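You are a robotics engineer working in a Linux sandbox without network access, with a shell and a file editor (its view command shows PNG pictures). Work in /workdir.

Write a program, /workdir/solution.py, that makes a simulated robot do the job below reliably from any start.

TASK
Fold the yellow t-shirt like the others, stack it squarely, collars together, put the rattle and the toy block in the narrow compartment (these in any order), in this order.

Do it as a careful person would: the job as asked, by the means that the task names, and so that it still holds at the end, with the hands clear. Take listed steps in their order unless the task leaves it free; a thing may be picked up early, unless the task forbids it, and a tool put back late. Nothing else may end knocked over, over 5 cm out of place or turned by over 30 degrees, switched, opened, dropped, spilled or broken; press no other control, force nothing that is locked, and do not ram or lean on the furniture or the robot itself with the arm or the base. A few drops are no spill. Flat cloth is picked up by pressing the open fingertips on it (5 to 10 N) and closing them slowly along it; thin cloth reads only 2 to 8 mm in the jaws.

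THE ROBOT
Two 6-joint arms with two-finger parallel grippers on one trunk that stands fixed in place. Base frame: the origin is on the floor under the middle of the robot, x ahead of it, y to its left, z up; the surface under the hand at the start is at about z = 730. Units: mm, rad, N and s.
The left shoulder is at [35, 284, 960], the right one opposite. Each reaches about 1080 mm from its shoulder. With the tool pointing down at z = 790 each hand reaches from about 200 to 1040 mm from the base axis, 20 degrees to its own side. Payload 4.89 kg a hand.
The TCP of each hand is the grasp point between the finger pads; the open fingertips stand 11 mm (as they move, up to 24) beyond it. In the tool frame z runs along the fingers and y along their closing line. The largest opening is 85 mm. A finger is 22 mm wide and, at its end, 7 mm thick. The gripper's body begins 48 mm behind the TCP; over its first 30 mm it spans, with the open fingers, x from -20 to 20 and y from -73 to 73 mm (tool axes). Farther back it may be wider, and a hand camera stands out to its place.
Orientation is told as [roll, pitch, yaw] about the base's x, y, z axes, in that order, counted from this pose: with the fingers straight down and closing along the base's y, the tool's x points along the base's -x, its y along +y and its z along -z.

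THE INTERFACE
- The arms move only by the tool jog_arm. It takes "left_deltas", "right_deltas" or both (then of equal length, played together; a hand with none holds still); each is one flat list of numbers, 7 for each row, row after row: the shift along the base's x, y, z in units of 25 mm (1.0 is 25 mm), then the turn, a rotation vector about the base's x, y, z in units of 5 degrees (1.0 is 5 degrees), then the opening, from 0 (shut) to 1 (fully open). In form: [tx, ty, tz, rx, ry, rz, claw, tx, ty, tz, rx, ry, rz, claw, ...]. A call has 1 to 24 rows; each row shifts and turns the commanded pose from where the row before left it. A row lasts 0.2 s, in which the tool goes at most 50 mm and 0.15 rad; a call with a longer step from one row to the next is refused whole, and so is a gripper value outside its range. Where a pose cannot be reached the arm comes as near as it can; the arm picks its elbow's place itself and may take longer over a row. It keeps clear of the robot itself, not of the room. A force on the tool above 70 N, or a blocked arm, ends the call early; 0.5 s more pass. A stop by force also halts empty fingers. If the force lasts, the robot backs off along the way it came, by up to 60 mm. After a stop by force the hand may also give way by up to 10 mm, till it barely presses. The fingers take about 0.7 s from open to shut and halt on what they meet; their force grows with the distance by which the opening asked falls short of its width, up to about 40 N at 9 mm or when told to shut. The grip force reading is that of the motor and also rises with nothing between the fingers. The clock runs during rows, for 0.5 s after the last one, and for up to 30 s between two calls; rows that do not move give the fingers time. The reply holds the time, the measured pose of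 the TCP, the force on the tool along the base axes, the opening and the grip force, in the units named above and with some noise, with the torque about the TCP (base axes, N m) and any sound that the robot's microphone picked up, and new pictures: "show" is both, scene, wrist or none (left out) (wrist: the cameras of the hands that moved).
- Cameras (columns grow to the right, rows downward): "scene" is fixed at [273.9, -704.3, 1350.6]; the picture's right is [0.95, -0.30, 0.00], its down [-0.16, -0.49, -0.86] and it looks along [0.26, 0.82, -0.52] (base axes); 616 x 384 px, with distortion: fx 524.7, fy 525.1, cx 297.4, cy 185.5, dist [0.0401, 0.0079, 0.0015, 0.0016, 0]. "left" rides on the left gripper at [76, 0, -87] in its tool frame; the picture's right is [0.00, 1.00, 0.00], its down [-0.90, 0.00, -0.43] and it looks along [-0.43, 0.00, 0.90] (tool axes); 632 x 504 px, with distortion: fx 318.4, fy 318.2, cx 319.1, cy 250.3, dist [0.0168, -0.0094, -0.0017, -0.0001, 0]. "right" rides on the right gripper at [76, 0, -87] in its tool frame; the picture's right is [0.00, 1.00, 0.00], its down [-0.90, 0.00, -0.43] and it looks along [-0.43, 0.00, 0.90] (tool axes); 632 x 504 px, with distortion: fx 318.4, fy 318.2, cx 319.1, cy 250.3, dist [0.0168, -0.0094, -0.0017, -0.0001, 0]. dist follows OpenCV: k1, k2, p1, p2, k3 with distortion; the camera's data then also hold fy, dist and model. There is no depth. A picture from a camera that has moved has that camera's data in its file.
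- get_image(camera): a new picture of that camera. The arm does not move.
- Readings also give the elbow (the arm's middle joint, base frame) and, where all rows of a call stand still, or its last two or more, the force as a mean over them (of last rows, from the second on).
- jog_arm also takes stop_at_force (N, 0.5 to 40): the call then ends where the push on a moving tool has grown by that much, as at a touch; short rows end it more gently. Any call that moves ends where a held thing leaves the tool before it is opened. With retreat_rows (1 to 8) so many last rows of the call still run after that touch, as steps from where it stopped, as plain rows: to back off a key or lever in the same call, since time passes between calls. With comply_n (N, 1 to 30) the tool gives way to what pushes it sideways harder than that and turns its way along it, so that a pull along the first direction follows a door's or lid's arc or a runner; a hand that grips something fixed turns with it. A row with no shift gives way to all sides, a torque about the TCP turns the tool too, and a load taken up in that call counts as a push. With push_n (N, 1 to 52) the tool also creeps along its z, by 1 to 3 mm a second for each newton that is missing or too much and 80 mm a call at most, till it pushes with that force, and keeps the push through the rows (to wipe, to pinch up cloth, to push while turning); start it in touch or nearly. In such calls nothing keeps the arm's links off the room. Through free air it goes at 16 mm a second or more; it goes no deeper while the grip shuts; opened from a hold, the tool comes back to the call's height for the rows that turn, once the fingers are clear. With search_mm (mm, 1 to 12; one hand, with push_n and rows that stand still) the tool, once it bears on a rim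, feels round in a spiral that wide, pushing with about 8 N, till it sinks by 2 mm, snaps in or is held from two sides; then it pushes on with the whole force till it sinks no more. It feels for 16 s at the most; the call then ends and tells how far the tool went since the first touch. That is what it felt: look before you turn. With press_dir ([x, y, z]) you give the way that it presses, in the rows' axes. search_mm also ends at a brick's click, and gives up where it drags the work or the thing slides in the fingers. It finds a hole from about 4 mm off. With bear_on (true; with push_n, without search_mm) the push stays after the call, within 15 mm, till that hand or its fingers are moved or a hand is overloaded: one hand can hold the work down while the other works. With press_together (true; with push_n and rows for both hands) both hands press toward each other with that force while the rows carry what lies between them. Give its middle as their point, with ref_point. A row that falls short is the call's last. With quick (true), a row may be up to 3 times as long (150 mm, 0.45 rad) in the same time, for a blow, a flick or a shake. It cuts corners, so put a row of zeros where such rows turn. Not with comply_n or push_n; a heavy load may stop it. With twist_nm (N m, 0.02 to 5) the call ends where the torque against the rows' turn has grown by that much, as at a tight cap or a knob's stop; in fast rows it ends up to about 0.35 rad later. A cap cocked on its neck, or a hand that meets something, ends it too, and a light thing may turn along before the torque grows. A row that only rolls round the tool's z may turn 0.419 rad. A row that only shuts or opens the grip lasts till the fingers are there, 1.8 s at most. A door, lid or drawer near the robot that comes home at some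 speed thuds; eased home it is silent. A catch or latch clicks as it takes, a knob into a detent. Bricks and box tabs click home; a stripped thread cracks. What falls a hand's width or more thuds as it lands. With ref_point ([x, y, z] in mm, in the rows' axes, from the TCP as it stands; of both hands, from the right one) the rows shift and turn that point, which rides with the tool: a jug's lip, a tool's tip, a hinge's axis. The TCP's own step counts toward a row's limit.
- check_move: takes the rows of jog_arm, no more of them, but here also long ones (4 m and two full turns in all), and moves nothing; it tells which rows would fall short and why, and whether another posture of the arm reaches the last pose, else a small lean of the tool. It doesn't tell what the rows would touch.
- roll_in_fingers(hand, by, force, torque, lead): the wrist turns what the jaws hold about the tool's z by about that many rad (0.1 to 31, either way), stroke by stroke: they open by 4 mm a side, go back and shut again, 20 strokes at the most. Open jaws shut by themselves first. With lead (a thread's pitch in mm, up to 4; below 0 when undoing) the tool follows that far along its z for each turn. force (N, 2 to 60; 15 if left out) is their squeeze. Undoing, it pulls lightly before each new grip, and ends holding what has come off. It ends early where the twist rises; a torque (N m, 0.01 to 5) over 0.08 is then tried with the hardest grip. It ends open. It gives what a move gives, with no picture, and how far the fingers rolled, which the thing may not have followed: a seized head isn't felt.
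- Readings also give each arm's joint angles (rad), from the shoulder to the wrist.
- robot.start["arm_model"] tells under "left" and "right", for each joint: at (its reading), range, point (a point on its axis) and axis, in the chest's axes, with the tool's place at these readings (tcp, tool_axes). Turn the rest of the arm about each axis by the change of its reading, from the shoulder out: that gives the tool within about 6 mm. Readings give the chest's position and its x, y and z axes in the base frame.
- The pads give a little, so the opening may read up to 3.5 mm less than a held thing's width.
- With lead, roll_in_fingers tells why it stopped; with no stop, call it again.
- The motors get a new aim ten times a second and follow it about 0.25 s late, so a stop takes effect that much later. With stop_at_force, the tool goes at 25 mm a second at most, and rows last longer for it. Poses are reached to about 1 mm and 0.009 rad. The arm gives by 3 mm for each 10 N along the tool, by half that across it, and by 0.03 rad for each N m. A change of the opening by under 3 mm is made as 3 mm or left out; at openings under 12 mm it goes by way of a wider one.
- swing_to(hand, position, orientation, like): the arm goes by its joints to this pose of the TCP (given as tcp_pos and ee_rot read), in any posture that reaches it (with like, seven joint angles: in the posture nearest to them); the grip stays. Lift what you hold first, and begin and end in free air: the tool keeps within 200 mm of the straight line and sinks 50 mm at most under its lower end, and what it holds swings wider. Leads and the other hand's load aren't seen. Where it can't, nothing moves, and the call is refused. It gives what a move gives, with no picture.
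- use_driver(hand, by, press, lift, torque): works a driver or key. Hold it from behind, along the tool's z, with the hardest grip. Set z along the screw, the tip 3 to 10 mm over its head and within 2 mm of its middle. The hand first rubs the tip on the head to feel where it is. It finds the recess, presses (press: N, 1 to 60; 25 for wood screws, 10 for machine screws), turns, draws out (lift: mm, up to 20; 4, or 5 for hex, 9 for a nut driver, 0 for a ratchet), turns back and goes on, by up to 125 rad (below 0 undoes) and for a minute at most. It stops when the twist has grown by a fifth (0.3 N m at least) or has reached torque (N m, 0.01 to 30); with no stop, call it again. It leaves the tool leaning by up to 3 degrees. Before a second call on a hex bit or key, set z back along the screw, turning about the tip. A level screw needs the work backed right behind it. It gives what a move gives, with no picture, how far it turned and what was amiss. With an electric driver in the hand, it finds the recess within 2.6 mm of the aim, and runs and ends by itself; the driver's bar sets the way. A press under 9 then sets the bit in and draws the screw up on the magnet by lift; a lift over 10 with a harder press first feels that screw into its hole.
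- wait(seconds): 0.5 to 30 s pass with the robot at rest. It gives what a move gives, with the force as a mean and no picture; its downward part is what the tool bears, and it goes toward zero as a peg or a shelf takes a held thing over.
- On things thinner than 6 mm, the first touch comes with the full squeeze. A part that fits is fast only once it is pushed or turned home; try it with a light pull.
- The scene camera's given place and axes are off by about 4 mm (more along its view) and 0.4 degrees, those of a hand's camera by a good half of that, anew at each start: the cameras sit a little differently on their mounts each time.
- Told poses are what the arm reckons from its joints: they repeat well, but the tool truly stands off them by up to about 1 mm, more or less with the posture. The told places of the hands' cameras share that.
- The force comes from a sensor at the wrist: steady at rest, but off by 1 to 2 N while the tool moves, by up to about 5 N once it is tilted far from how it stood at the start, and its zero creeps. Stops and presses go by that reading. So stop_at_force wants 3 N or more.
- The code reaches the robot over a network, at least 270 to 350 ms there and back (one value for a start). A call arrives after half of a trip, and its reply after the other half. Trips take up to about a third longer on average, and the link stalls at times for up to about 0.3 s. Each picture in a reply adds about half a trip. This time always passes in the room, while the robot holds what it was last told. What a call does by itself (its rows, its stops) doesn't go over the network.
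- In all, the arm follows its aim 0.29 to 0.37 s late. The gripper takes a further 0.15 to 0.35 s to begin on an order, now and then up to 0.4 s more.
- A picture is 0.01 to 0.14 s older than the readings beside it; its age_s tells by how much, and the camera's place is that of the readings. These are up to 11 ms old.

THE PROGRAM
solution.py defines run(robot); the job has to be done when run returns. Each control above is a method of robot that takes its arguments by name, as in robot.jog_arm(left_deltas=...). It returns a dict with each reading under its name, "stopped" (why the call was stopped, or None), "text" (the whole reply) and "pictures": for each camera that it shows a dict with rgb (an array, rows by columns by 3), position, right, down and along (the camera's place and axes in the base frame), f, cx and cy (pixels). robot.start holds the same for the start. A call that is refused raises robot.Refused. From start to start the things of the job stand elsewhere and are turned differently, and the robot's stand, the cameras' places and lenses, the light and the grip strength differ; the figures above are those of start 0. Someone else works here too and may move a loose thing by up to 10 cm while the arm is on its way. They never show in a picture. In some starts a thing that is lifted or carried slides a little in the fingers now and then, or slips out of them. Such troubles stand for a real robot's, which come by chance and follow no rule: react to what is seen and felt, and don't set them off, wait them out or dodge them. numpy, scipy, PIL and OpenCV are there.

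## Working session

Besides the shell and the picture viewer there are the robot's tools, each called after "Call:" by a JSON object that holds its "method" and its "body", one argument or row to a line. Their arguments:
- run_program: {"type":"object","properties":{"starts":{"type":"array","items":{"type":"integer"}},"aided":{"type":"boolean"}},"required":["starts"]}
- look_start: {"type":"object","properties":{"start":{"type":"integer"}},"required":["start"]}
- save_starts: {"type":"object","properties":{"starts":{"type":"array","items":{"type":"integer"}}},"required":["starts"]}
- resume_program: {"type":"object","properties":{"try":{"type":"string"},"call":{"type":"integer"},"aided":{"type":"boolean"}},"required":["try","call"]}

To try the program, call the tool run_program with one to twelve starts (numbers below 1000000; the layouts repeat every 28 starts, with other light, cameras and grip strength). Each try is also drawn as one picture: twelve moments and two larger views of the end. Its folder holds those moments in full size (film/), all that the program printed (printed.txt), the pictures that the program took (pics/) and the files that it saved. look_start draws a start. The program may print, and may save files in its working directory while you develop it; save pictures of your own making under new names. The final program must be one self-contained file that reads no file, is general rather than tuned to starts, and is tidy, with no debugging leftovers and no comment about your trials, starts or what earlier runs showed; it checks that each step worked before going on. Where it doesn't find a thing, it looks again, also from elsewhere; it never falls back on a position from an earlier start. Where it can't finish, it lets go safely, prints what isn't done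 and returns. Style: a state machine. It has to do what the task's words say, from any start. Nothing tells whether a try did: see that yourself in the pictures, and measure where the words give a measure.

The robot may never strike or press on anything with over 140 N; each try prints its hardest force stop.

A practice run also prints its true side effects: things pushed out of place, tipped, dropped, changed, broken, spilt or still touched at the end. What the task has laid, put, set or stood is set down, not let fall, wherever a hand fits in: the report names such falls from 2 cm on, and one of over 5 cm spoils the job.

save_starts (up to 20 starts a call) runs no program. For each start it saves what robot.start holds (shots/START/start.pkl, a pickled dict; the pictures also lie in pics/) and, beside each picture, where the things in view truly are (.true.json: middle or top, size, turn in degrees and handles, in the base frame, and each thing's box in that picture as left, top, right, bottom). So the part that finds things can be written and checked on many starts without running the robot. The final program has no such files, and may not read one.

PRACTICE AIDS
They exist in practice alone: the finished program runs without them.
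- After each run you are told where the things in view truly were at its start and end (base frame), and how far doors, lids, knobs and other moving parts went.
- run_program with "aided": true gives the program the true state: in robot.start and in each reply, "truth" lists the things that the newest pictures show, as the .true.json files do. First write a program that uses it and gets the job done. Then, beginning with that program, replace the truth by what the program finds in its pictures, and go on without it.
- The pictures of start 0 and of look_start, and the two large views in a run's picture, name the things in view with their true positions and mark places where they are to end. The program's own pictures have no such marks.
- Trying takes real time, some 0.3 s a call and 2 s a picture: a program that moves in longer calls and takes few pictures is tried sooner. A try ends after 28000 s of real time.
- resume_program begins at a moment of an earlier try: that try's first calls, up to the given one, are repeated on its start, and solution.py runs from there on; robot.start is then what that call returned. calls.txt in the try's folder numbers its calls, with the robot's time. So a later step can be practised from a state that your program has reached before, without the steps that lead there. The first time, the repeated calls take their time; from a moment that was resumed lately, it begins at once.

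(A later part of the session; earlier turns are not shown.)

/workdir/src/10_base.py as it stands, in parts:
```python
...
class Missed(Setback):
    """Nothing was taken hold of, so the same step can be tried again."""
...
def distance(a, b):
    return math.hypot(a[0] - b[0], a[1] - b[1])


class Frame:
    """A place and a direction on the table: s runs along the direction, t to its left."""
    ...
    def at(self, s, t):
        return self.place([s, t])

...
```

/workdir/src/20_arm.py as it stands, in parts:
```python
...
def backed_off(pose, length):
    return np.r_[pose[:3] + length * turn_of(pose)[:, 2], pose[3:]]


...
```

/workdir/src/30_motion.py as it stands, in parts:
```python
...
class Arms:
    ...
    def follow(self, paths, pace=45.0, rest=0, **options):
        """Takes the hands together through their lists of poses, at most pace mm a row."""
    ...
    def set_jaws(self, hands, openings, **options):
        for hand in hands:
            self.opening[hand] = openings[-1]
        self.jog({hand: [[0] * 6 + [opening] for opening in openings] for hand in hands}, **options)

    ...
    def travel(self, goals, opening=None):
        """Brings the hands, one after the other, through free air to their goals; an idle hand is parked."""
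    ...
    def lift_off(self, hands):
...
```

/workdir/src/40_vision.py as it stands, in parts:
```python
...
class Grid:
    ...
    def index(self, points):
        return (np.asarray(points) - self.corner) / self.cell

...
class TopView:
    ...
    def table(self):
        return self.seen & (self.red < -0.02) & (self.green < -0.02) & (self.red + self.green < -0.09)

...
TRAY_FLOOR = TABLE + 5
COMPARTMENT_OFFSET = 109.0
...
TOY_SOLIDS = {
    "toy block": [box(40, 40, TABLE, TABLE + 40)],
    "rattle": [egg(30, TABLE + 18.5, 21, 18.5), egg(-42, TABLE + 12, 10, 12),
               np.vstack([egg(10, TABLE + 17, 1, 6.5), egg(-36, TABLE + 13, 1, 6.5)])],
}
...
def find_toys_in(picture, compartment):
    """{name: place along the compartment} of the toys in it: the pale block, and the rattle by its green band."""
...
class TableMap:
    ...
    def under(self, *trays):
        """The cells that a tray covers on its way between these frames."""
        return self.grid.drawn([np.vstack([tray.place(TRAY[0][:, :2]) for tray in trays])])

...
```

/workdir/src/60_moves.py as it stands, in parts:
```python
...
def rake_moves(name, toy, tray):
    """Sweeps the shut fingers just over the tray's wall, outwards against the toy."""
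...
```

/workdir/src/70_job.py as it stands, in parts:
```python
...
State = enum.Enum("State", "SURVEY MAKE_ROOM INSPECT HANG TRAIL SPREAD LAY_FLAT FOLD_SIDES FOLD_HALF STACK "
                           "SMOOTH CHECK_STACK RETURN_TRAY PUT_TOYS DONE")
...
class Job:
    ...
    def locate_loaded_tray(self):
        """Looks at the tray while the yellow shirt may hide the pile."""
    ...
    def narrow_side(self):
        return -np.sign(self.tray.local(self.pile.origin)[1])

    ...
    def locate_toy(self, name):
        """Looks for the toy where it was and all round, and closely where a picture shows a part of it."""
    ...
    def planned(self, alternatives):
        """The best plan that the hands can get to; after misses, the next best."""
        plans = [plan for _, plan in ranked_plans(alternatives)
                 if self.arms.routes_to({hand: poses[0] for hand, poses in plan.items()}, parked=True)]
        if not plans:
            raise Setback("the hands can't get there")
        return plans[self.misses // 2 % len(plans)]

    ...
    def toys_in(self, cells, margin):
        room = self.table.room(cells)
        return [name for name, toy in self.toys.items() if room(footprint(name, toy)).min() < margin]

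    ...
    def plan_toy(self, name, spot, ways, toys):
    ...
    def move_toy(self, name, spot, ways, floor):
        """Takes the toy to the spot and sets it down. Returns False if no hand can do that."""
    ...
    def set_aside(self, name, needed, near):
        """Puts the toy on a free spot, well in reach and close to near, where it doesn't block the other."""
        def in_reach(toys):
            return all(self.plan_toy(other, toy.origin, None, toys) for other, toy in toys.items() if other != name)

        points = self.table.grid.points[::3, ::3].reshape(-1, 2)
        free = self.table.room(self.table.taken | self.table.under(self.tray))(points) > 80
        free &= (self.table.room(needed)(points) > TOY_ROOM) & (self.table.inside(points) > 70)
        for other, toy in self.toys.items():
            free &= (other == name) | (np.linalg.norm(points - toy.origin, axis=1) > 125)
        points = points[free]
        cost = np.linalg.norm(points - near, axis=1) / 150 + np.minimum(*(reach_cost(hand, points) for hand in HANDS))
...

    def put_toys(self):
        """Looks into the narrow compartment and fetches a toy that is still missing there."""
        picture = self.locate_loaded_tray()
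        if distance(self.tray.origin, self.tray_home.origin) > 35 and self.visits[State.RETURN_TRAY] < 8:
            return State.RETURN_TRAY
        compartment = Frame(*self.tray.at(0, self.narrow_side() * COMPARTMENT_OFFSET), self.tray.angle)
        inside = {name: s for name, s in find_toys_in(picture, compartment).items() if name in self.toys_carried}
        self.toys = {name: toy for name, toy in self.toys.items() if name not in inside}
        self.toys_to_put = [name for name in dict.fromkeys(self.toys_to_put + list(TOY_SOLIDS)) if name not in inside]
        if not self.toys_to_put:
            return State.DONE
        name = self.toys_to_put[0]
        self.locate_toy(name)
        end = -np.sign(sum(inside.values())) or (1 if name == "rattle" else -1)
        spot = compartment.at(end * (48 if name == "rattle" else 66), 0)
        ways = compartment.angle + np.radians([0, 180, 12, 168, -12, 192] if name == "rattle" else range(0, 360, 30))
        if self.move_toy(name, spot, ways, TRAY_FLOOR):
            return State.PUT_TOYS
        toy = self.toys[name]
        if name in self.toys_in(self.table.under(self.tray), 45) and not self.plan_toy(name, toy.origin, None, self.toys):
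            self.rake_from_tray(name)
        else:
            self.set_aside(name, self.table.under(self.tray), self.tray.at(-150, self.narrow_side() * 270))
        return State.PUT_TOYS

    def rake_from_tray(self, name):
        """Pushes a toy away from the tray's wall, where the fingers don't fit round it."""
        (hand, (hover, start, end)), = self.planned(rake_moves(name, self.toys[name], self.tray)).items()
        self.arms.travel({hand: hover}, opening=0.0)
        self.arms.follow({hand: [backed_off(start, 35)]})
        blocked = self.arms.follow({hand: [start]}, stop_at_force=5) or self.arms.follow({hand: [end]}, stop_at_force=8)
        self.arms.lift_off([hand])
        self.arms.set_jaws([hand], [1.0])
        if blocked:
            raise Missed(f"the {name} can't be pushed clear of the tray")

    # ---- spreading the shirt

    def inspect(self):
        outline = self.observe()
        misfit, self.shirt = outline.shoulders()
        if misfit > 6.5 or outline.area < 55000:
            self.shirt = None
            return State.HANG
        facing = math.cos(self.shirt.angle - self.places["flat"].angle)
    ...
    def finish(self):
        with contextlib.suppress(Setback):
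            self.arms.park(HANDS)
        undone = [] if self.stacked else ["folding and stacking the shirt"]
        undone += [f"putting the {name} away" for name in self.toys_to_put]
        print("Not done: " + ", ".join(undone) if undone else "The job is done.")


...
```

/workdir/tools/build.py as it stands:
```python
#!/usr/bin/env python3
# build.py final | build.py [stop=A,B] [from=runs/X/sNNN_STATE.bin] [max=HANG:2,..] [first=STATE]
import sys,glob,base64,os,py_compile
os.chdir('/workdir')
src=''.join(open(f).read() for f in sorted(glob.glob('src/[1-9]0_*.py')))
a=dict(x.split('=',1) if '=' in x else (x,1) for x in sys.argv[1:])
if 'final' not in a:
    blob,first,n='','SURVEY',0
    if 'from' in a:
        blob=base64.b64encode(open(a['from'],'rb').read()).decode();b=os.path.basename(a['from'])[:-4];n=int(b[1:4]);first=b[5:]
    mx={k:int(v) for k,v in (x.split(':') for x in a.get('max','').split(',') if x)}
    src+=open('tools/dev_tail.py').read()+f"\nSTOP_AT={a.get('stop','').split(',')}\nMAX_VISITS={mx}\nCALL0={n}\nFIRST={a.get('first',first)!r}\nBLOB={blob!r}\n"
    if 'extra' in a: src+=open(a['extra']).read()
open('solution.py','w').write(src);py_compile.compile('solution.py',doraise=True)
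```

View /workdir/tmp/b.png

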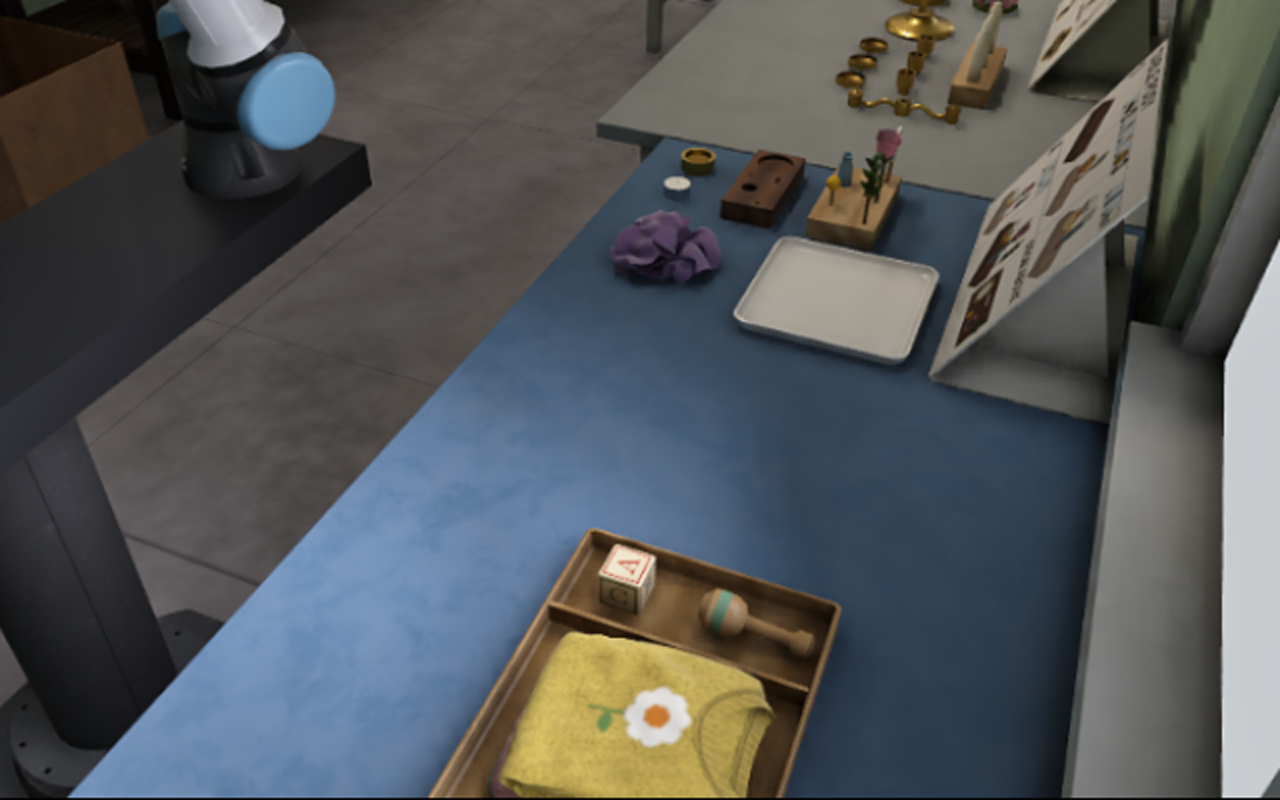

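```bash
cd /workdir && python3 - <<'E'
p='src/70_job.py';s=open(p).read()
old=s[s.index('    def put_toys(self):'):s.index('    # ---- spreading the shirt')]
new='''    def put_toys(self):
        """Looks into the narrow compartment and fetches a toy that is still missing there."""
        picture = self.locate_loaded_tray()
        compartment = Frame(*self.tray.at(0, self.narrow_side() * COMPARTMENT_OFFSET), self.tray.angle)
        inside = {name: s for name, s in find_toys_in(picture, compartment).items() if name in self.toys_carried}
        self.toys = {name: toy for name, toy in self.toys.items() if name not in inside}
        self.toys_to_put = [name for name in dict.fromkeys(self.toys_to_put + list(TOY_SOLIDS)) if name not in inside]
        if self.tray_is_off() and self.visits[State.RETURN_TRAY] < 8:
            return State.RETURN_TRAY
        if not self.toys_to_put:
            return State.DONE
        name = self.toys_to_put[0]
        self.locate_toy(name)
        end = -np.sign(sum(inside.values())) or (1 if name == "rattle" else -1)
        spot = compartment.at(end * (48 if name == "rattle" else 66), 0)
        ways = compartment.angle + np.radians([0, 180, 12, 168, -12, 192] if name == "rattle" else range(0, 360, 30))
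        if self.is_wedged(name):
            self.rake_from_tray(name)
        elif not self.move_toy(name, spot, ways, TRAY_FLOOR):
            self.set_aside(name, self.table.under(self.tray), self.tray.at(-150, self.narrow_side() * 270))
        return State.PUT_TOYS

    def tray_is_off(self):
        return distance(self.tray.origin, self.tray_home.origin) > 35

    def is_wedged(self, name):
        """Whether the toy lies so close to the tray's wall that the fingers don't fit round it."""
        by_tray = name in self.toys_in(self.table.under(self.tray), 45)
        return by_tray and not self.plan_toy(name, self.toys[name].origin, None, self.toys)

    def rake_from_tray(self, name):
        """Pushes a toy away from the tray's wall."""
        (hand, (hover, start, end)), = self.planned(rake_moves(name, self.toys[name], self.tray)).items()
        self.arms.travel({hand: hover}, opening=0.0)
        self.arms.follow({hand: [backed_off(start, 35)]})
        blocked = self.arms.follow({hand: [start]}, stop_at_force=5) or self.arms.follow({hand: [end]}, stop_at_force=8)
        self.arms.lift_off([hand])
        self.arms.set_jaws([hand], [1.0])
        if blocked:
            raise Missed(f"the {name} can't be pushed clear of the tray")

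'''
s=s.replace(old,new)
s=s.replace('''            return all(self.plan_toy(other, toy.origin, None, toys) for other, toy in toys.items() if other != name)

        points =''','''            return all(self.plan_toy(other, toy.origin, None, toys) for other, toy in toys.items() if other != name)

        if self.is_wedged(name):
            self.locate_toy(name)
        if self.is_wedged(name):
            self.rake_from_tray(name)
            self.locate_toy(name)
        points =''')
s=s.replace('''        undone += [f"putting the {name} away" for name in self.toys_to_put]
''','''        undone += [f"putting the {name} away" for name in self.toys_to_put]
        undone += ["sliding the tray back to its place"] if self.tray_home and self.tray_is_off() else []
''')
open(p,'w').write(s)
E
grep -n "class Frame" -A28 src/10_base.py; grep -n "def find_toys" -A40 src/40_vision.py | sed -n 1,75p; grep -n "def return_tray" -A9 src/70_job.py
```

```text
55:class Frame:
56-    """A place and a direction on the table: s runs along the direction, t to its left."""
57-
58-    def __init__(self, x, y, angle):
59-        self.origin, self.angle = np.array([x, y], float), float(angle)
60-        self.axes = np.array([heading(angle), heading(angle + math.pi / 2)])
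61-
62-    def at(self, s, t):
63-        return self.place([s, t])
64-
65-    def place(self, points):
66-        return self.origin + np.asarray(points, float) @ self.axes
67-
68-    def moved(self, shift, turn=0.0):
69-        return Frame(*(self.origin + shift), self.angle + turn)
70-
71-    def local(self, points):
72-        return (np.asarray(points, float) - self.origin) @ self.axes.T
73-
74-
226:def find_toys_in(picture, compartment):
227-    """{name: place along the compartment} of the toys in it: the pale block, and the rattle by its green band."""
228-    view = TopView(picture, Grid(compartment.origin, 140, 1.0), TRAY_FLOOR + 28)
229-    local = compartment.local(view.grid.points)
230-    inside, warm = view.seen & (np.abs(local) < (108, 38)).all(-1), view.red + view.green
231-    pale = inside & (warm < 0.62 * np.median(warm[inside])) & (view.bright > 1.15 * np.median(view.bright[inside]))
232-    block = opened(closed(pale & (view.red > -0.02), 13), 21)
233-    band = opened(inside & (view.red < 0.2 * np.median(view.red[inside])) & (view.green > -0.1) & ~grown(block, 9), 5)
234-    return {name: local[mask][:, 0].mean() for name, mask, least in (("toy block", block, 600), ("rattle", band, 110))
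235-            if mask.sum() > least}
236-
237-
238:def find_toys(picture, near, half, allowed, wholly=True):
239-    """{name: (score, Frame)} of the toys that lie (wholly) in view, where allowed(points) is true."""
240-    wide = TopView(picture, Grid(near, half, 2.0), TABLE + 15)
241-    things = opened(closed(wide.seen & ~wide.table(), 3), 3) & allowed(wide.grid.points)
242-    labels, count = ndimage.label(things)
243-    found = {}
244-    for blob in (labels == label for label in range(1, count + 1)):
245-        warm = (wide.red + wide.green)[blob].mean()
246-        if not 1100 < blob.sum() * 4 < 6000 or warm < 0.05 or (wholly and (grown(blob, 3) & ~wide.seen).any()):
247-            continue
248-        centre = wide.grid.points[blob].mean(0)
249-        view = TopView(picture, Grid(centre, 90, 1.0), TABLE + 15)
250-        mask = closed(view.seen & ~view.table() & (view.red + view.green > -0.12), 3) & allowed(view.grid.points)
251-        mask &= wide.grid.sample(grown(blob, 5).astype(float), view.grid.points) > 0.5
252-        shapes = (("toy block", mask, math.pi / 2), ("rattle", closed(mask & (view.green > 0.02), 3), 2 * math.pi))
253-        fits = [(*view.fit(ndimage.binary_fill_holes(shape), TOY_SOLIDS[name],
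254-                           [[*centre, angle] for angle in np.arange(0, period, 0.26)]), name)
255-                for name, shape, period in shapes]
256-        score, frame, name = max(fits, key=lambda fit: fit[0])
257-        if score > max(0.48, found.get(name, (0,))[0]):
258-            found[name] = score, frame
259-    return found
260-
261-
262-class TableMap:
263-    """What is known of the table: its edges and the room between the things that stay on it."""
264-
265-    def __init__(self):
266-        self.grid = Grid((700, 200), (600, 950), 4.0)
267-        self.bare, self.top, self.cloth, self.taken = (np.zeros(self.grid.points.shape[:2], bool) for _ in range(4))
268-        self.front = self.back = self.right = self.tall = None
269-
270-    def add(self, picture):
271-        view = TopView(picture, self.grid)
272-        self.bare |= opened(view.table(), 3)
273-        self.top |= opened(view.clear_table(), 5)
274-        self.cloth |= view.shirt()
275-
276-    def find_edges(self, tray):
277-        """Finds the front and the back edge. Nothing is put down to the right of the tray."""
278-        self.right = tray.place(TRAY[0][:, :2])[:, 1].min()
559:    def return_tray(self):
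560-        if self.visits[State.RETURN_TRAY] > 1:
561-            self.locate_loaded_tray()
562-        if distance(self.tray.origin, self.tray_home.origin) < 20:
563-            return State.PUT_TOYS
564-        self.rearrange(self.tray_home, self.table.cloth)
565-        return State.RETURN_TRAY
566-
567-    # ---- when something goes wrong
568-
```

```bash
cd /workdir && python3 tools/build.py final && python3 tmp/un.py | head -2 && cp solution.py bak/final_2100.py
```

```text
attrs never read set()
1719 lines; longest [124, 124, 124, 124, 123, 123, 123, 122, 122, 122, 121, 120]
```

Call:
{"method": "run_program", "body": {
  "starts": [633,626,627,628,629,630,631,634,635,636,637,638]
}}

```text
start 633: the program ran to its end; ended at 496 s after 171 calls; force stops 0; side effects: none; picture: runs/059_start633/film.png
truly, at the start (base frame, mm): baby t-shirt middle [316.0, -68.0, 753.0], its own corners (two of the hem, then the upper outer ends) [[365.0, -13.0, 765.0], [365.0, -164.0, 732.0], [219.0, -82.0, 731.0], [348.0, 7.0, 757.0]], the middle of its top edge [362.0, -2.0, 732.0], 25% lying open; rattle middle [690.0, 245.0, 748.0], turned -8.0 degrees; narrow compartment top [647.0, -20.0, 735.0], turned -111.0 degrees; toy block middle [679.0, 383.0, 750.0], turned 26.0 degrees; folded baby t-shirt middle [593.0, -172.0, 765.0], turned -109.0 degrees; folded baby t-shirt middle [590.0, -174.0, 745.0], turned -112.0 degrees; square plate middle [550.0, 590.0, 738.0], turned -90.0 degrees; gift tray middle [608.0, -123.0, 743.0], turned -111.0 degrees; leaflet middle [779.0, 690.0, 863.0], turned -90.0 degrees; napkin middle [313.0, 598.0, 748.0], its own corners [[339.0, 619.0, 731.0], [376.0, 553.0, 769.0], [311.0, 561.0, 781.0],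 [296.0, 687.0, 731.0]], 15% lying open
truly, at the end (base frame, mm): baby t-shirt middle [584.0, -173.0, 787.0], its own corners (two of the hem, then the upper outer ends) [[681.0, -125.0, 786.0], [635.0, -225.0, 792.0], [606.0, -153.0, 785.0], [604.0, -209.0, 785.0]], the middle of its top edge [657.0, -221.0, 777.0], 30% lying open; rattle middle [694.0, -39.0, 753.0], turned 69.0 degrees; narrow compartment top [648.0, -22.0, 735.0], turned -111.0 degrees; toy block middle [589.0, -1.0, 755.0], turned -21.0 degrees; napkin middle [313.0, 598.0, 748.0], its own corners [[339.0, 619.0, 731.0], [376.0, 553.0, 769.0], [311.0, 561.0, 781.0], [296.0, 687.0, 731.0]], 15% lying open; walnut block middle [385.0, 808.0, 745.0], turned -90.0 degrees; square plate middle [550.0, 590.0, 738.0], turned -90.0 degrees; folded baby t-shirt middle [593.0, -174.0, 765.0], turned -110.0 degrees; folded baby t-shirt middle [590.0, -176.0, 745.0], turned -112.0 degrees
Setback in PUT_TOYS: a move was stopped: stopped in row 7 (left hand): the held thing left the tool; the commanded pose is now the measured one.
The job is done.

start 626: the program ran to its end; ended at 552 s after 197 calls; force stops 0; side effects: none; picture: runs/059_start626/film.png
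truly, at the start (base frame, mm): baby t-shirt middle [616.0, -183.0, 753.0], its own corners (two of the hem, then the upper outer ends) [[672.0, -135.0, 765.0], [652.0, -285.0, 732.0], [518.0, -183.0, 731.0], [658.0, -113.0, 757.0]], the middle of its top edge [670.0, -124.0, 732.0], 25% lying open; rattle middle [1030.0, -59.0, 748.0], turned 26.0 degrees; narrow compartment top [892.0, -196.0, 735.0], turned -98.0 degrees; toy block middle [828.0, 104.0, 750.0], turned -79.0 degrees; folded baby t-shirt middle [873.0, -357.0, 765.0], turned -96.0 degrees; folded baby t-shirt middle [869.0, -359.0, 745.0], turned -99.0 degrees; gift tray middle [877.0, -305.0, 743.0], turned -98.0 degrees; napkin middle [613.0, 448.0, 748.0], its own corners [[639.0, 469.0, 731.0], [676.0, 403.0, 769.0], [611.0, 411.0, 781.0], [596.0, 537.0, 731.0]], 15% lying open
truly, at the end (base frame, mm): baby t-shirt middle [865.0, -353.0, 789.0], its own corners (two of the hem, then the upper outer ends) [[948.0, -325.0, 780.0], [931.0, -383.0, 782.0], [876.0, -318.0, 796.0], [885.0, -404.0, 793.0]], the middle of its top edge [952.0, -355.0, 777.0], 26% lying open; rattle middle [941.0, -202.0, 753.0], turned -99.0 degrees; narrow compartment top [892.0, -196.0, 735.0], turned -98.0 degrees; toy block middle [827.0, -188.0, 755.0], turned -99.0 degrees
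Setback in MAKE_ROOM: the toy block was missed.
The job is done.

start 627: the program ran to its end; ended at 465 s after 167 calls; force stops 0; side effects: none; picture: runs/059_start627/film.png
truly, at the start (base frame, mm): baby t-shirt middle [368.0, -73.0, 753.0], its own corners (two of the hem, then the upper outer ends) [[423.0, -24.0, 765.0], [405.0, -175.0, 732.0], [270.0, -74.0, 731.0], [409.0, -2.0, 757.0]], the middle of its top edge [422.0, -13.0, 732.0], 25% lying open; rattle middle [755.0, 85.0, 748.0], turned 11.0 degrees; narrow compartment top [660.0, -75.0, 735.0], turned -84.0 degrees; toy block middle [822.0, 150.0, 750.0], turned -177.0 degrees; folded baby t-shirt middle [678.0, -235.0, 765.0], turned -83.0 degrees; folded baby t-shirt middle [676.0, -229.0, 745.0], turned -86.0 degrees; gift tray middle [671.0, -185.0, 743.0], turned -84.0 degrees
truly, at the end (base frame, mm): baby t-shirt middle [671.0, -234.0, 786.0], its own corners (two of the hem, then the upper outer ends) [[740.0, -153.0, 779.0], [757.0, -268.0, 783.0], [690.0, -193.0, 789.0], [707.0, -280.0, 790.0]], the middle of its top edge [760.0, -233.0, 778.0], 30% lying open; rattle middle [708.0, -70.0, 753.0], turned 94.0 degrees; narrow compartment top [660.0, -75.0, 735.0], turned -84.0 degrees; toy block middle [595.0, -81.0, 755.0], turned 96.0 degrees; napkin middle [363.0, 548.0, 748.0], its own corners [[389.0, 569.0, 731.0], [426.0, 503.0, 769.0], [361.0, 511.0, 781.0], [346.0, 637.0, 731.0]], 15% lying open; walnut block middle [435.0, 758.0, 745.0], turned -90.0 degrees; tealight holder middle [320.0, 800.0, 741.0], turned -90.0 degrees; billy button flower middle [540.0, 723.0, 769.0], turned -90.0 degrees; boxwood sprig middle [593.0, 690.0,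 798.0], turned -90.0 degrees; pink spray rose middle [595.0, 753.0, 801.0], turned -90.0 degrees; stem vase middle [540.0, 788.0, 770.0], turned -90.0 degrees; table number middle [595.0, 818.0, 788.0], turned -90.0 degrees; stem rack middle [565.0, 758.0, 745.0], turned -90.0 degrees; folded baby t-shirt middle [678.0, -235.0, 765.0], turned -83.0 degrees; folded baby t-shirt middle [676.0, -229.0, 745.0], turned -86.0 degrees; square plate middle [600.0, 540.0, 738.0], turned -90.0 degrees
Setback in PUT_TOYS: the toy block was missed.
The job is done.

start 628: the program ran to its end; ended at 434 s after 147 calls; force stops 0; side effects: none; picture: runs/059_start628/film.png
truly, at the start (base frame, mm): baby t-shirt middle [471.0, -170.0, 753.0], its own corners (two of the hem, then the upper outer ends) [[530.0, -125.0, 765.0], [501.0, -274.0, 732.0], [374.0, -165.0, 731.0], [517.0, -103.0, 757.0]], the middle of its top edge [529.0, -114.0, 732.0], 25% lying open; rattle middle [848.0, 109.0, 748.0], turned -1.0 degrees; narrow compartment top [703.0, -48.0, 735.0], turned -82.0 degrees; toy block middle [719.0, 156.0, 750.0], turned -99.0 degrees; folded baby t-shirt middle [728.0, -208.0, 765.0], turned -81.0 degrees; folded baby t-shirt middle [726.0, -200.0, 745.0], turned -83.0 degrees; gift tray middle [718.0, -157.0, 743.0], turned -82.0 degrees; napkin middle [463.0, 548.0, 748.0], its own corners [[488.0, 569.0, 731.0], [526.0, 503.0, 769.0], [461.0, 511.0, 781.0], [446.0, 637.0, 731.0]], 15% lying open; square plate middle [700.0, 540.0, 738.0], turned -90.0 degrees
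truly, at the end (base frame, mm): baby t-shirt middle [725.0, -211.0, 788.0], its own corners (two of the hem, then the upper outer ends) [[788.0, -168.0, 779.0], [792.0, -234.0, 782.0], [744.0, -167.0, 791.0], [751.0, -257.0, 791.0]], the middle of its top edge [820.0, -200.0, 774.0], 29% lying open; rattle middle [744.0, -43.0, 753.0], turned 98.0 degrees; narrow compartment top [703.0, -48.0, 735.0], turned -82.0 degrees; toy block middle [634.0, -57.0, 755.0], turned -171.0 degrees
The job is done.

start 629: the program ran to its end; ended at 507 s after 180 calls; force stops 0; side effects: none; picture: runs/059_start629/film.png
truly, at the start (base frame, mm): baby t-shirt middle [581.0, -261.0, 753.0], its own corners (two of the hem, then the upper outer ends) [[625.0, -202.0, 765.0], [639.0, -352.0, 732.0], [486.0, -282.0, 731.0], [607.0, -183.0, 757.0]], the middle of its top edge [621.0, -191.0, 732.0], 25% lying open; rattle middle [982.0, 3.0, 748.0], turned 22.0 degrees; narrow compartment top [848.0, -159.0, 735.0], turned -91.0 degrees; toy block middle [830.0, 96.0, 750.0], turned -25.0 degrees; folded baby t-shirt middle [847.0, -321.0, 765.0], turned -90.0 degrees; folded baby t-shirt middle [844.0, -319.0, 745.0], turned -93.0 degrees; gift tray middle [846.0, -269.0, 743.0], turned -91.0 degrees; napkin middle [563.0, 448.0, 748.0], its own corners [[588.0, 469.0, 731.0], [626.0, 403.0, 769.0], [561.0, 411.0, 781.0], [546.0, 537.0, 731.0]], 15% lying open
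truly, at the end (base frame, mm): baby t-shirt middle [848.0, -325.0, 788.0], its own corners (two of the hem, then the upper outer ends) [[908.0, -302.0, 783.0], [894.0, -365.0, 778.0], [897.0, -327.0, 791.0], [873.0, -368.0, 794.0]], the middle of its top edge [938.0, -310.0, 760.0], 31% lying open; rattle middle [895.0, -168.0, 753.0], turned 87.0 degrees; narrow compartment top [847.0, -163.0, 735.0], turned -92.0 degrees; toy block middle [782.0, -166.0, 755.0], turned -92.0 degrees
The job is done.

start 630: the program ran to its end; ended at 464 s after 155 calls; force stops 0; side effects: none; picture: runs/059_start630/film.png
truly, at the start (base frame, mm): baby t-shirt middle [364.0, -167.0, 753.0], its own corners (two of the hem, then the upper outer ends) [[417.0, -115.0, 765.0], [407.0, -267.0, 732.0], [267.0, -175.0, 731.0], [401.0, -95.0, 757.0]], the middle of its top edge [414.0, -104.0, 732.0], 25% lying open; rattle middle [714.0, 125.0, 748.0], turned 14.0 degrees; narrow compartment top [621.0, -44.0, 735.0], turned -79.0 degrees; toy block middle [658.0, 235.0, 750.0], turned 20.0 degrees; folded baby t-shirt middle [653.0, -202.0, 765.0], turned -78.0 degrees; folded baby t-shirt middle [650.0, -194.0, 745.0], turned -81.0 degrees; gift tray middle [641.0, -152.0, 743.0], turned -79.0 degrees; square plate middle [600.0, 540.0, 738.0], turned -90.0 degrees
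truly, at the end (base frame, mm): baby t-shirt middle [648.0, -202.0, 787.0], its own corners (two of the hem, then the upper outer ends) [[708.0, -151.0, 785.0], [716.0, -219.0, 788.0], [670.0, -151.0, 790.0], [677.0, -240.0, 785.0]], the middle of its top edge [738.0, -180.0, 775.0], 28% lying open; rattle middle [667.0, -41.0, 753.0], turned 99.0 degrees; narrow compartment top [620.0, -48.0, 735.0], turned -79.0 degrees; toy block middle [557.0, -62.0, 755.0], turned 10.0 degrees; napkin middle [363.0, 548.0, 748.0], its own corners [[389.0, 569.0, 731.0], [426.0, 503.0, 769.0], [361.0, 511.0, 781.0], [346.0, 637.0, 731.0]], 15% lying open; walnut block middle [435.0, 758.0, 745.0], turned -90.0 degrees; tealight holder middle [320.0, 800.0, 741.0], turned -90.0 degrees; billy button flower middle [540.0, 723.0, 769.0], turned -90.0 degrees; boxwood sprig middle [593.0, 690.0, 798.0], turned -90.0 degrees; pink spray rose middle [595.0, 753.0, 801.0], turned -90.0 degrees; stem vase middle [540.0, 788.0, 770.0], turned -90.0 degrees; table number middle [595.0, 818.0, 788.0], turned -90.0 degrees; stem rack middle [565.0, 758.0, 745.0], turned -90.0 degrees; folded baby t-shirt middle [653.0, -205.0, 765.0], turned -78.0 degrees; folded baby t-shirt middle [650.0, -197.0, 745.0], turned -80.0 degrees; square plate middle [600.0, 540.0, 738.0], turned -90.0 degrees
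The job is done.

start 631: the program ran to its end; ended at 461 s after 153 calls; force stops 0; side effects: none; picture: runs/059_start631/film.png
truly, at the start (base frame, mm): baby t-shirt middle [402.0, -218.0, 753.0], its own corners (two of the hem, then the upper outer ends) [[457.0, -168.0, 765.0], [443.0, -319.0, 732.0], [305.0, -223.0, 731.0], [441.0, -147.0, 757.0]], the middle of its top edge [455.0, -157.0, 732.0], 25% lying open; rattle middle [671.0, 202.0, 748.0], turned -47.0 degrees; narrow compartment top [655.0, -77.0, 735.0], turned -87.0 degrees; toy block middle [712.0, 76.0, 750.0], turned 113.0 degrees; folded baby t-shirt middle [666.0, -238.0, 765.0], turned -86.0 degrees; folded baby t-shirt middle [664.0, -234.0, 745.0], turned -88.0 degrees; gift tray middle [660.0, -187.0, 743.0], turned -87.0 degrees; square plate middle [650.0, 490.0, 738.0], turned -90.0 degrees
truly, at the end (base frame, mm): baby t-shirt middle [667.0, -242.0, 787.0], its own corners (two of the hem, then the upper outer ends) [[731.0, -191.0, 780.0], [725.0, -295.0, 785.0], [687.0, -213.0, 796.0], [692.0, -292.0, 793.0]], the middle of its top edge [761.0, -232.0, 771.0], 30% lying open; rattle middle [701.0, -78.0, 753.0], turned 93.0 degrees; narrow compartment top [655.0, -79.0, 735.0], turned -86.0 degrees; toy block middle [588.0, -84.0, 755.0], turned 94.0 degrees; napkin middle [413.0, 498.0, 748.0], its own corners [[438.0, 519.0, 731.0], [476.0, 453.0, 769.0], [411.0, 461.0, 781.0], [396.0, 587.0, 731.0]], 15% lying open; folded baby t-shirt middle [668.0, -239.0, 765.0], turned -85.0 degrees; folded baby t-shirt middle [666.0, -234.0, 745.0], turned -87.0 degrees
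The job is done.

start 634: the program ran to its end; ended at 398 s after 139 calls; force stops 0; side effects: none; picture: runs/059_start634/film.png
truly, at the start (base frame, mm): baby t-shirt middle [491.0, -214.0, 753.0], its own corners (two of the hem, then the upper outer ends) [[542.0, -160.0, 765.0], [538.0, -312.0, 732.0], [394.0, -225.0, 731.0], [525.0, -140.0, 757.0]], the middle of its top edge [539.0, -149.0, 732.0], 25% lying open; rattle middle [861.0, 56.0, 748.0], turned 16.0 degrees; narrow compartment top [749.0, -190.0, 735.0], turned -94.0 degrees; toy block middle [836.0, 171.0, 750.0], turned 3.0 degrees; folded baby t-shirt middle [741.0, -351.0, 765.0], turned -92.0 degrees; folded baby t-shirt middle [738.0, -351.0, 745.0], turned -95.0 degrees; gift tray middle [742.0, -300.0, 743.0], turned -94.0 degrees
truly, at the end (base frame, mm): baby t-shirt middle [741.0, -356.0, 788.0], its own corners (two of the hem, then the upper outer ends) [[811.0, -337.0, 785.0], [801.0, -392.0, 781.0], [769.0, -311.0, 797.0], [757.0, -386.0, 784.0]], the middle of its top edge [833.0, -373.0, 772.0], 28% lying open; rattle middle [800.0, -198.0, 753.0], turned -95.0 degrees; narrow compartment top [749.0, -190.0, 735.0], turned -94.0 degrees; toy block middle [684.0, -191.0, 755.0], turned -93.0 degrees; tealight holder middle [420.0, 700.0, 741.0], turned -90.0 degrees; walnut block middle [535.0, 658.0, 745.0], turned -90.0 degrees; napkin middle [463.0, 448.0, 748.0], its own corners [[488.0, 469.0, 731.0], [526.0, 403.0, 769.0], [461.0, 411.0, 781.0], [446.0, 537.0, 731.0]], 15% lying open; billy button flower middle [639.0, 623.0, 769.0], turned -90.0 degrees; stem vase middle [640.0, 688.0, 770.0], turned -90.0 degrees; pink spray rose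 middle [695.0, 653.0, 801.0], turned -90.0 degrees; boxwood sprig middle [693.0, 591.0, 798.0], turned -90.0 degrees; folded baby t-shirt middle [741.0, -351.0, 765.0], turned -92.0 degrees; table number middle [695.0, 718.0, 788.0], turned -90.0 degrees; folded baby t-shirt middle [738.0, -351.0, 745.0], turned -95.0 degrees
The job is done.

start 635: the program ran to its end; ended at 505 s after 182 calls; force stops 0; side effects: none; picture: runs/059_start635/film.png
truly, at the start (base frame, mm): baby t-shirt middle [620.0, -177.0, 753.0], its own corners (two of the hem, then the upper outer ends) [[683.0, -139.0, 765.0], [638.0, -284.0, 732.0], [524.0, -160.0, 731.0], [673.0, -115.0, 757.0]], the middle of its top edge [684.0, -128.0, 732.0], 25% lying open; rattle middle [866.0, 22.0, 748.0], turned 0.0 degrees; narrow compartment top [894.0, -197.0, 735.0], turned -79.0 degrees; toy block middle [1073.0, 182.0, 750.0], turned 163.0 degrees; napkin middle [613.0, 448.0, 748.0], its own corners [[638.0, 469.0, 731.0], [676.0, 403.0, 769.0], [611.0, 411.0, 781.0], [596.0, 537.0, 731.0]], 15% lying open
truly, at the end (base frame, mm): baby t-shirt middle [927.0, -358.0, 787.0], its own corners (two of the hem, then the upper outer ends) [[975.0, -333.0, 777.0], [1002.0, -397.0, 778.0], [942.0, -318.0, 798.0], [963.0, -398.0, 793.0]], the middle of its top edge [1021.0, -345.0, 769.0], 28% lying open; rattle middle [950.0, -196.0, 753.0], turned -95.0 degrees; narrow compartment top [894.0, -197.0, 735.0], turned -80.0 degrees; toy block middle [831.0, -211.0, 755.0], turned 100.0 degrees
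The job is done.

start 636: the program ran to its end; ended at 490 s after 165 calls; force stops 0; side effects: none; picture: runs/059_start636/film.png
truly, at the start (base frame, mm): baby t-shirt middle [313.0, -121.0, 753.0], its own corners (two of the hem, then the upper outer ends) [[352.0, -58.0, 765.0], [379.0, -207.0, 732.0], [221.0, -152.0, 731.0], [331.0, -42.0, 757.0]], the middle of its top edge [347.0, -48.0, 732.0], 25% lying open; rattle middle [703.0, 19.0, 748.0], turned 0.0 degrees; narrow compartment top [547.0, -100.0, 735.0], turned -89.0 degrees; toy block middle [807.0, 0.0, 750.0], turned 165.0 degrees; folded baby t-shirt middle [553.0, -261.0, 765.0], turned -88.0 degrees; folded baby t-shirt middle [549.0, -258.0, 745.0], turned -90.0 degrees; gift tray middle [549.0, -210.0, 743.0], turned -89.0 degrees
truly, at the end (base frame, mm): baby t-shirt middle [545.0, -264.0, 788.0], its own corners (two of the hem, then the upper outer ends) [[602.0, -219.0, 779.0], [611.0, -285.0, 781.0], [580.0, -232.0, 792.0], [579.0, -299.0, 793.0]], the middle of its top edge [644.0, -265.0, 777.0], 30% lying open; rattle middle [591.0, -104.0, 753.0], turned 92.0 degrees; narrow compartment top [547.0, -104.0, 735.0], turned -88.0 degrees; toy block middle [481.0, -107.0, 755.0], turned 93.0 degrees; billy button flower middle [489.0, 673.0, 769.0], turned -90.0 degrees; boxwood sprig middle [543.0, 641.0, 798.0], turned -90.0 degrees; stem vase middle [490.0, 738.0, 770.0], turned -90.0 degrees; folded baby t-shirt middle [556.0, -265.0, 765.0], turned -86.0 degrees; stem rack middle [515.0, 708.0, 745.0], turned -90.0 degrees; folded baby t-shirt middle [554.0, -261.0, 745.0], turned -89.0 degrees; gift tray middle [552.0, -214.0, 743.0],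 turned -88.0 degrees; square plate middle [550.0, 490.0, 738.0], turned -90.0 degrees
The job is done.

start 637: the program ran to its end; ended at 1379 s after 633 calls; force stops 0; side effects: none; picture: runs/059_start637/film.png
truly, at the start (base frame, mm): baby t-shirt middle [517.0, -337.0, 753.0], its own corners (two of the hem, then the upper outer ends) [[565.0, -281.0, 765.0], [568.0, -433.0, 732.0], [420.0, -352.0, 731.0], [548.0, -262.0, 757.0]], the middle of its top edge [562.0, -270.0, 732.0], 25% lying open; rattle middle [804.0, 63.0, 748.0], turned -26.0 degrees; narrow compartment top [758.0, -215.0, 735.0], turned -77.0 degrees; toy block middle [940.0, 147.0, 750.0], turned 131.0 degrees; tealight holder middle [470.0, 650.0, 741.0], turned -90.0 degrees; folded baby t-shirt middle [798.0, -371.0, 765.0], turned -76.0 degrees; folded baby t-shirt middle [794.0, -363.0, 745.0], turned -78.0 degrees; gift tray middle [783.0, -322.0, 743.0], turned -77.0 degrees; walnut block middle [585.0, 608.0, 745.0], turned -90.0 degrees; napkin middle [513.0, 398.0, 748.0], its own corners [[538.0, 419.0, 731.0], [576.0, 353.0, 769.0], [511.0, 361.0, 781.0], [496.0, 487.0, 731.0]], 15% lying open; billy button flower middle [689.0, 573.0, 769.0], turned -90.0 degrees; pink spray rose middle [745.0, 603.0, 801.0], turned -90.0 degrees; boxwood sprig middle [743.0, 541.0, 798.0], turned -90.0 degrees; stem vase middle [690.0, 638.0, 770.0], turned -90.0 degrees; table number middle [745.0, 668.0, 788.0], turned -90.0 degrees; stem rack middle [715.0, 608.0, 745.0], turned -90.0 degrees
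truly, at the end (base frame, mm): baby t-shirt middle [517.0, -337.0, 753.0], its own corners (two of the hem, then the upper outer ends) [[565.0, -281.0, 765.0], [568.0, -433.0, 732.0], [420.0, -352.0, 731.0], [548.0, -262.0, 757.0]], the middle of its top edge [562.0, -270.0, 732.0], 25% lying open; rattle middle [805.0, -206.0, 753.0], turned -77.0 degrees; narrow compartment top [758.0, -215.0, 735.0], turned -77.0 degrees; toy block middle [692.0, -234.0, 755.0], turned 103.0 degrees
Setback in INSPECT: the shirt isn't found.
Setback in INSPECT: the shirt isn't found.
Setback in INSPECT: the shirt isn't found.
Setback in INSPECT: the shirt isn't found.
Setback in INSPECT: the shirt isn't found.
Setback in INSPECT: the shirt isn't found.
Setback in INSPECT: the shirt isn't found.
Setback in INSPECT: the shirt isn't found.
Setback in INSPECT: the shirt isn't found.
Setback in INSPECT: the shirt isn't found.
Setback in INSPECT: the shirt isn't found.
Setback in INSPECT: the shirt isn't found.
Setback in INSPECT: the shirt isn't found.
Setback in INSPECT: the shirt isn't found.
Setback in INSPECT: the shirt isn't found.
Setback in INSPECT: the shirt isn't found.
Setback in INSPECT: the shirt isn't found.
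Setback in INSPECT: the shirt isn't found.
Setback in INSPECT: the shirt isn't found.
Setback in INSPECT: the shirt isn't found.
Setback in INSPECT: the shirt isn't found.
Setback in INSPECT: the shirt isn't found.
Setback in INSPECT: the shirt isn't found.
Setback in INSPECT: the shirt isn't found.
Setback in INSPECT: the shirt isn't found.
Setback in INSPECT: the shirt isn't found.
Setback in INSPECT: the shirt isn't found.
Setback in INSPECT: the shirt isn't found.
Setback in INSPECT: the shirt isn't found.
Setback in INSPECT: the shirt isn't found.
Setback in INSPECT: the shirt isn't found.
Setback in INSPECT: the shirt isn't found.
Setback in INSPECT: the shirt isn't found.
Setback in INSPECT: the shirt isn't found.
Setback in INSPECT: the shirt isn't found.
Setback in INSPECT: the shirt isn't found.
Setback in INSPECT: the shirt isn't found.
Setback in INSPECT: the shirt isn't found.
Setback in INSPECT: the shirt isn't found.
Setback in INSPECT: the shirt isn't found.
Setback in INSPECT: the shirt isn't found.
Setback in INSPECT: the shirt isn't found.
Setback in INSPECT: the shirt isn't found.
Setback in INSPECT: the shirt isn't found.
Setback in INSPECT: the shirt isn't found.
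Setback in INSPECT: the shirt isn't found.
Setback in INSPECT: the shirt isn't found.
Setback in INSPECT: the shirt isn't found.
Not done: folding and stacking the shirt

start 638: the program ran to its end; ended at 464 s after 164 calls; force stops 0; side effects: none; picture: runs/059_start638/film.png
truly, at the start (base frame, mm): baby t-shirt middle [340.0, -156.0, 753.0], its own corners (two of the hem, then the upper outer ends) [[390.0, -102.0, 765.0], [388.0, -253.0, 732.0], [243.0, -168.0, 731.0], [373.0, -82.0, 757.0]], the middle of its top edge [387.0, -91.0, 732.0], 25% lying open; rattle middle [573.0, 106.0, 748.0], turned -14.0 degrees; narrow compartment top [558.0, -56.0, 735.0], turned -92.0 degrees; toy block middle [803.0, 82.0, 750.0], turned -178.0 degrees; folded baby t-shirt middle [555.0, -217.0, 765.0], turned -91.0 degrees; folded baby t-shirt middle [551.0, -216.0, 745.0], turned -93.0 degrees; gift tray middle [554.0, -166.0, 743.0], turned -92.0 degrees
truly, at the end (base frame, mm): baby t-shirt middle [545.0, -225.0, 786.0], its own corners (two of the hem, then the upper outer ends) [[612.0, -184.0, 783.0], [607.0, -263.0, 780.0], [574.0, -188.0, 790.0], [571.0, -266.0, 787.0]], the middle of its top edge [643.0, -230.0, 774.0], 29% lying open; rattle middle [600.0, -66.0, 753.0], turned 87.0 degrees; narrow compartment top [556.0, -64.0, 735.0], turned -92.0 degrees; toy block middle [490.0, -62.0, 755.0], turned 178.0 degrees; folded baby t-shirt middle [553.0, -226.0, 765.0], turned -91.0 degrees; folded baby t-shirt middle [549.0, -224.0, 745.0], turned -94.0 degrees; gift tray middle [552.0, -174.0, 743.0], turned -92.0 degrees
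Setback in PUT_TOYS: the rattle met something on its way.
The job is done.
```

```bash
cd /workdir && ls runs/059_start637/pics | grep -v json | head -24 | tr '\n' ' '; python3 - <<'E'
import cv2,numpy as np,glob
fs=sorted(glob.glob('/workdir/runs/059_start637/pics/*_[lr]*.png'))[:16]
ims=[]
for f in fs:
    im=cv2.resize(cv2.imread(f),(360,287));cv2.putText(im,f.split('/')[-1],(3,14),0,0.5,(0,0,255),1);ims.append(im)
cv2.imwrite('/workdir/tmp/b.png',np.vstack([np.hstack(ims[i:i+4]) for i in range(0,16,4)]))
E
sed -n 1,135p src/40_vision.py
```

```text
000_left.png 000_right.png 000_scene.png 006_right.png 009_right.png 011_right.png 015_left.png 018_left.png 022_right.png 036_left.png 038_left.png 041_left.png 043_left.png 046_left.png 048_left.png 050_left.png 053_left.png 056_left.png 058_left.png 061_left.png 065_right.png 069_left.png 071_left.png 075_right.png # ---------------------------------------------------------------- seeing

FINGER_IN_PICTURE = np.array([(-330, 138), (-270, 136), (-217, 114), (-178, 61), (-136, 39), (-105, 41),
                              (-101, 96), (-143, 185), (-132, 215), (-84, 196), (0, 196), (0, 300), (-330, 300)])
TABLE_TINT = np.log([0.79, 1.0, 1.25])


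def disc(size):
    return cv2.getStructuringElement(cv2.MORPH_ELLIPSE, (int(size) | 1, int(size) | 1))


def opened(mask, size):
    return cv2.morphologyEx(mask.astype(np.uint8), cv2.MORPH_OPEN, disc(size)).astype(bool)


def closed(mask, size):
    return cv2.morphologyEx(mask.astype(np.uint8), cv2.MORPH_CLOSE, disc(size)).astype(bool)


def grown(mask, size):
    return cv2.dilate(mask.astype(np.uint8), disc(size)).astype(bool)


def part_with_most(mask, weight):
    """The connected part of the mask that holds the most weight."""
    labels, count = ndimage.label(mask)
    if count == 0 or not (mask * weight).any():
        return np.zeros_like(mask)
    return labels == 1 + np.argmax(ndimage.sum(weight, labels, range(1, count + 1)))


class Grid:
    """Square cells on a level plane; arrays over it are indexed [y, x]."""

    def __init__(self, centre, half, cell):
        self.cell, self.corner = cell, np.asarray(centre, float) - half
        columns, rows = (2 * np.broadcast_to(half, 2) / cell).astype(int)
        self.points = self.corner + cell * np.stack(np.meshgrid(np.arange(columns), np.arange(rows)), -1)

    def index(self, points):
        return (np.asarray(points) - self.corner) / self.cell

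    def sample(self, field, points):
        index = self.index(points)
        return ndimage.map_coordinates(field, [index[..., 1].ravel(), index[..., 0].ravel()], order=1,
                                       mode="nearest").reshape(index.shape[:-1])

    def drawn(self, polygons):
        mask = np.zeros(self.points.shape[:2], np.uint8)
        for polygon in polygons:
            cv2.fillConvexPoly(mask, cv2.convexHull(np.round(16 * self.index(polygon)).astype(np.int32)), 1, shift=4)
        return mask.astype(bool)


def balanced(rgb):
    """The picture, smoothed and with its colour cast taken out; the blue table top serves as the reference."""
    rgb = cv2.GaussianBlur(rgb.astype(np.float32), (0, 0), 0.8)
    samples = rgb[::4, ::4].reshape(-1, 3) + 1
    tints = np.log(samples / samples[:, 1:2])
    table = (tints[:, 0] < -0.06) & (tints[:, 2] > 0.07) & (samples[:, 2] > 55) & (samples[:, 2] < 235)
    if table.mean() < 0.08:
        return rgb
    gains = np.exp(0.75 * (TABLE_TINT - np.median(tints[table], 0))).astype(np.float32)
    return np.minimum(rgb * (1 + (gains - 1) * (1 - (rgb / 255) ** 8)), 255)


class TopView:
    """A hand camera's picture, laid on a grid at height z and sorted by colour."""

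    def __init__(self, picture, grid, z=TABLE):
        self.grid, self.z, self.eye = grid, z, np.asarray(picture["position"], float)
        rays = np.dstack([grid.points, np.full(grid.points.shape[:2], z)]) - self.eye
        depth = np.maximum(rays @ picture["along"], 1e-3)
        x, y = np.clip(rays @ picture["right"] / depth, -1.4, 1.4), np.clip(rays @ picture["down"] / depth, -1.4, 1.4)
        k1, k2, p1, p2, k3 = picture.get("dist", np.zeros(5))
        r2 = x * x + y * y
        radial = 1 + r2 * (k1 + r2 * (k2 + r2 * k3))
        u = picture["cx"] + picture["f"] * (x * radial + 2 * p1 * x * y + p2 * (r2 + 2 * x * x))
        v = picture["cy"] + picture.get("fy", picture["f"]) * (y * radial + p1 * (r2 + 2 * y * y) + 2 * p2 * x * y)
        u, v = u.astype(np.float32), v.astype(np.float32)
        free = np.ones(picture["rgb"].shape[:2], np.uint8)
        for mirror in (1, -1):
            finger = FINGER_IN_PICTURE * [mirror, 1] + [picture["cx"], picture["cy"]]
            cv2.fillPoly(free, [finger.astype(np.int32)], 0)
        self.seen = cv2.remap(cv2.erode(free, disc(7), borderValue=0), u, v, cv2.INTER_NEAREST).astype(bool)
        self.rgb = cv2.remap(balanced(picture["rgb"]), u, v, cv2.INTER_LINEAR)
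        self.bright = self.rgb.max(2) + 1
        self.red = (self.rgb[..., 0] - self.rgb[..., 1]) / self.bright
        self.green = (self.rgb[..., 1] - self.rgb[..., 2]) / self.bright

    def table(self):
        return self.seen & (self.red < -0.02) & (self.green < -0.02) & (self.red + self.green < -0.09)

    def clear_table(self):
        """The table without the doubtful shades of blue, which a window or the robot may have too."""
        table, blue = self.table(), -self.red - self.green
        if not table.any():
            return table
        return table & (blue > 0.6 * np.median(blue[table])) & (self.bright > 0.45 * np.median(self.bright[table]))

    def wood(self):
        return self.seen & (self.red > 0.05) & (self.green > 0.55 * self.red) & (self.red + self.green > 0.17)

    def pink(self):
        burnt = (self.rgb[..., 0] > 240) & (self.red > -0.004) & (np.abs(self.green - 0.01) < 0.05)
        return self.seen & (burnt | (self.red > 0.05) & (self.green < 0.4 * self.red) & (self.green > -0.7 * self.red))

    def leaf(self):
        return self.seen & (self.red < -0.07) & (self.green > 0.08)

    def flower(self):
        """The green leaf and the orange heart of the print."""
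        heart = self.seen & (self.red > 0.26) & (self.green > 0.2) & (self.bright > 70)
        return self.leaf() | opened(heart, 9 / self.grid.cell)

    def shirt(self):
        """The yellow cloth, with its print and the places where the light burns it white."""
        yellow = self.seen & (self.green > 1.75 * self.red + 0.04) & (self.red > -0.06) & (self.green > 0.05)
        core = yellow & (self.green > 0.2) & (self.green > 2.3 * self.red)
        burnt = self.seen & (self.rgb[..., :2].min(2) > 225) & (self.red + self.green > -0.04) & (self.red < 0.05)
        mask = opened(closed(yellow | burnt, 5 / self.grid.cell), 5 / self.grid.cell)
        mask = part_with_most(mask, core)
        in_shade = closed(mask, 36 / self.grid.cell) & self.seen & (self.green > 0.15) & (self.red > -0.06)
        mask = ndimage.binary_fill_holes(opened(mask | in_shade, 5 / self.grid.cell))
        return mask & ((mask & core).sum() * self.grid.cell ** 2 > 1500)

    def silhouette(self, solids):
        """Where convex solids, each a set of points in space, cover the grid as the camera sees them."""
        return self.grid.drawn([self.eye[:2] + (points[:, :2] - self.eye[:2]) * (self.eye[2] - self.z) /
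                                (self.eye[2] - points[:, 2:]) for points in solids])

    def fit(self, mask, solids, guesses):
        """(score up to 1, Frame) of the model whose silhouette matches the mask best."""
        sign = np.where(mask, 1, -1) * self.seen
```

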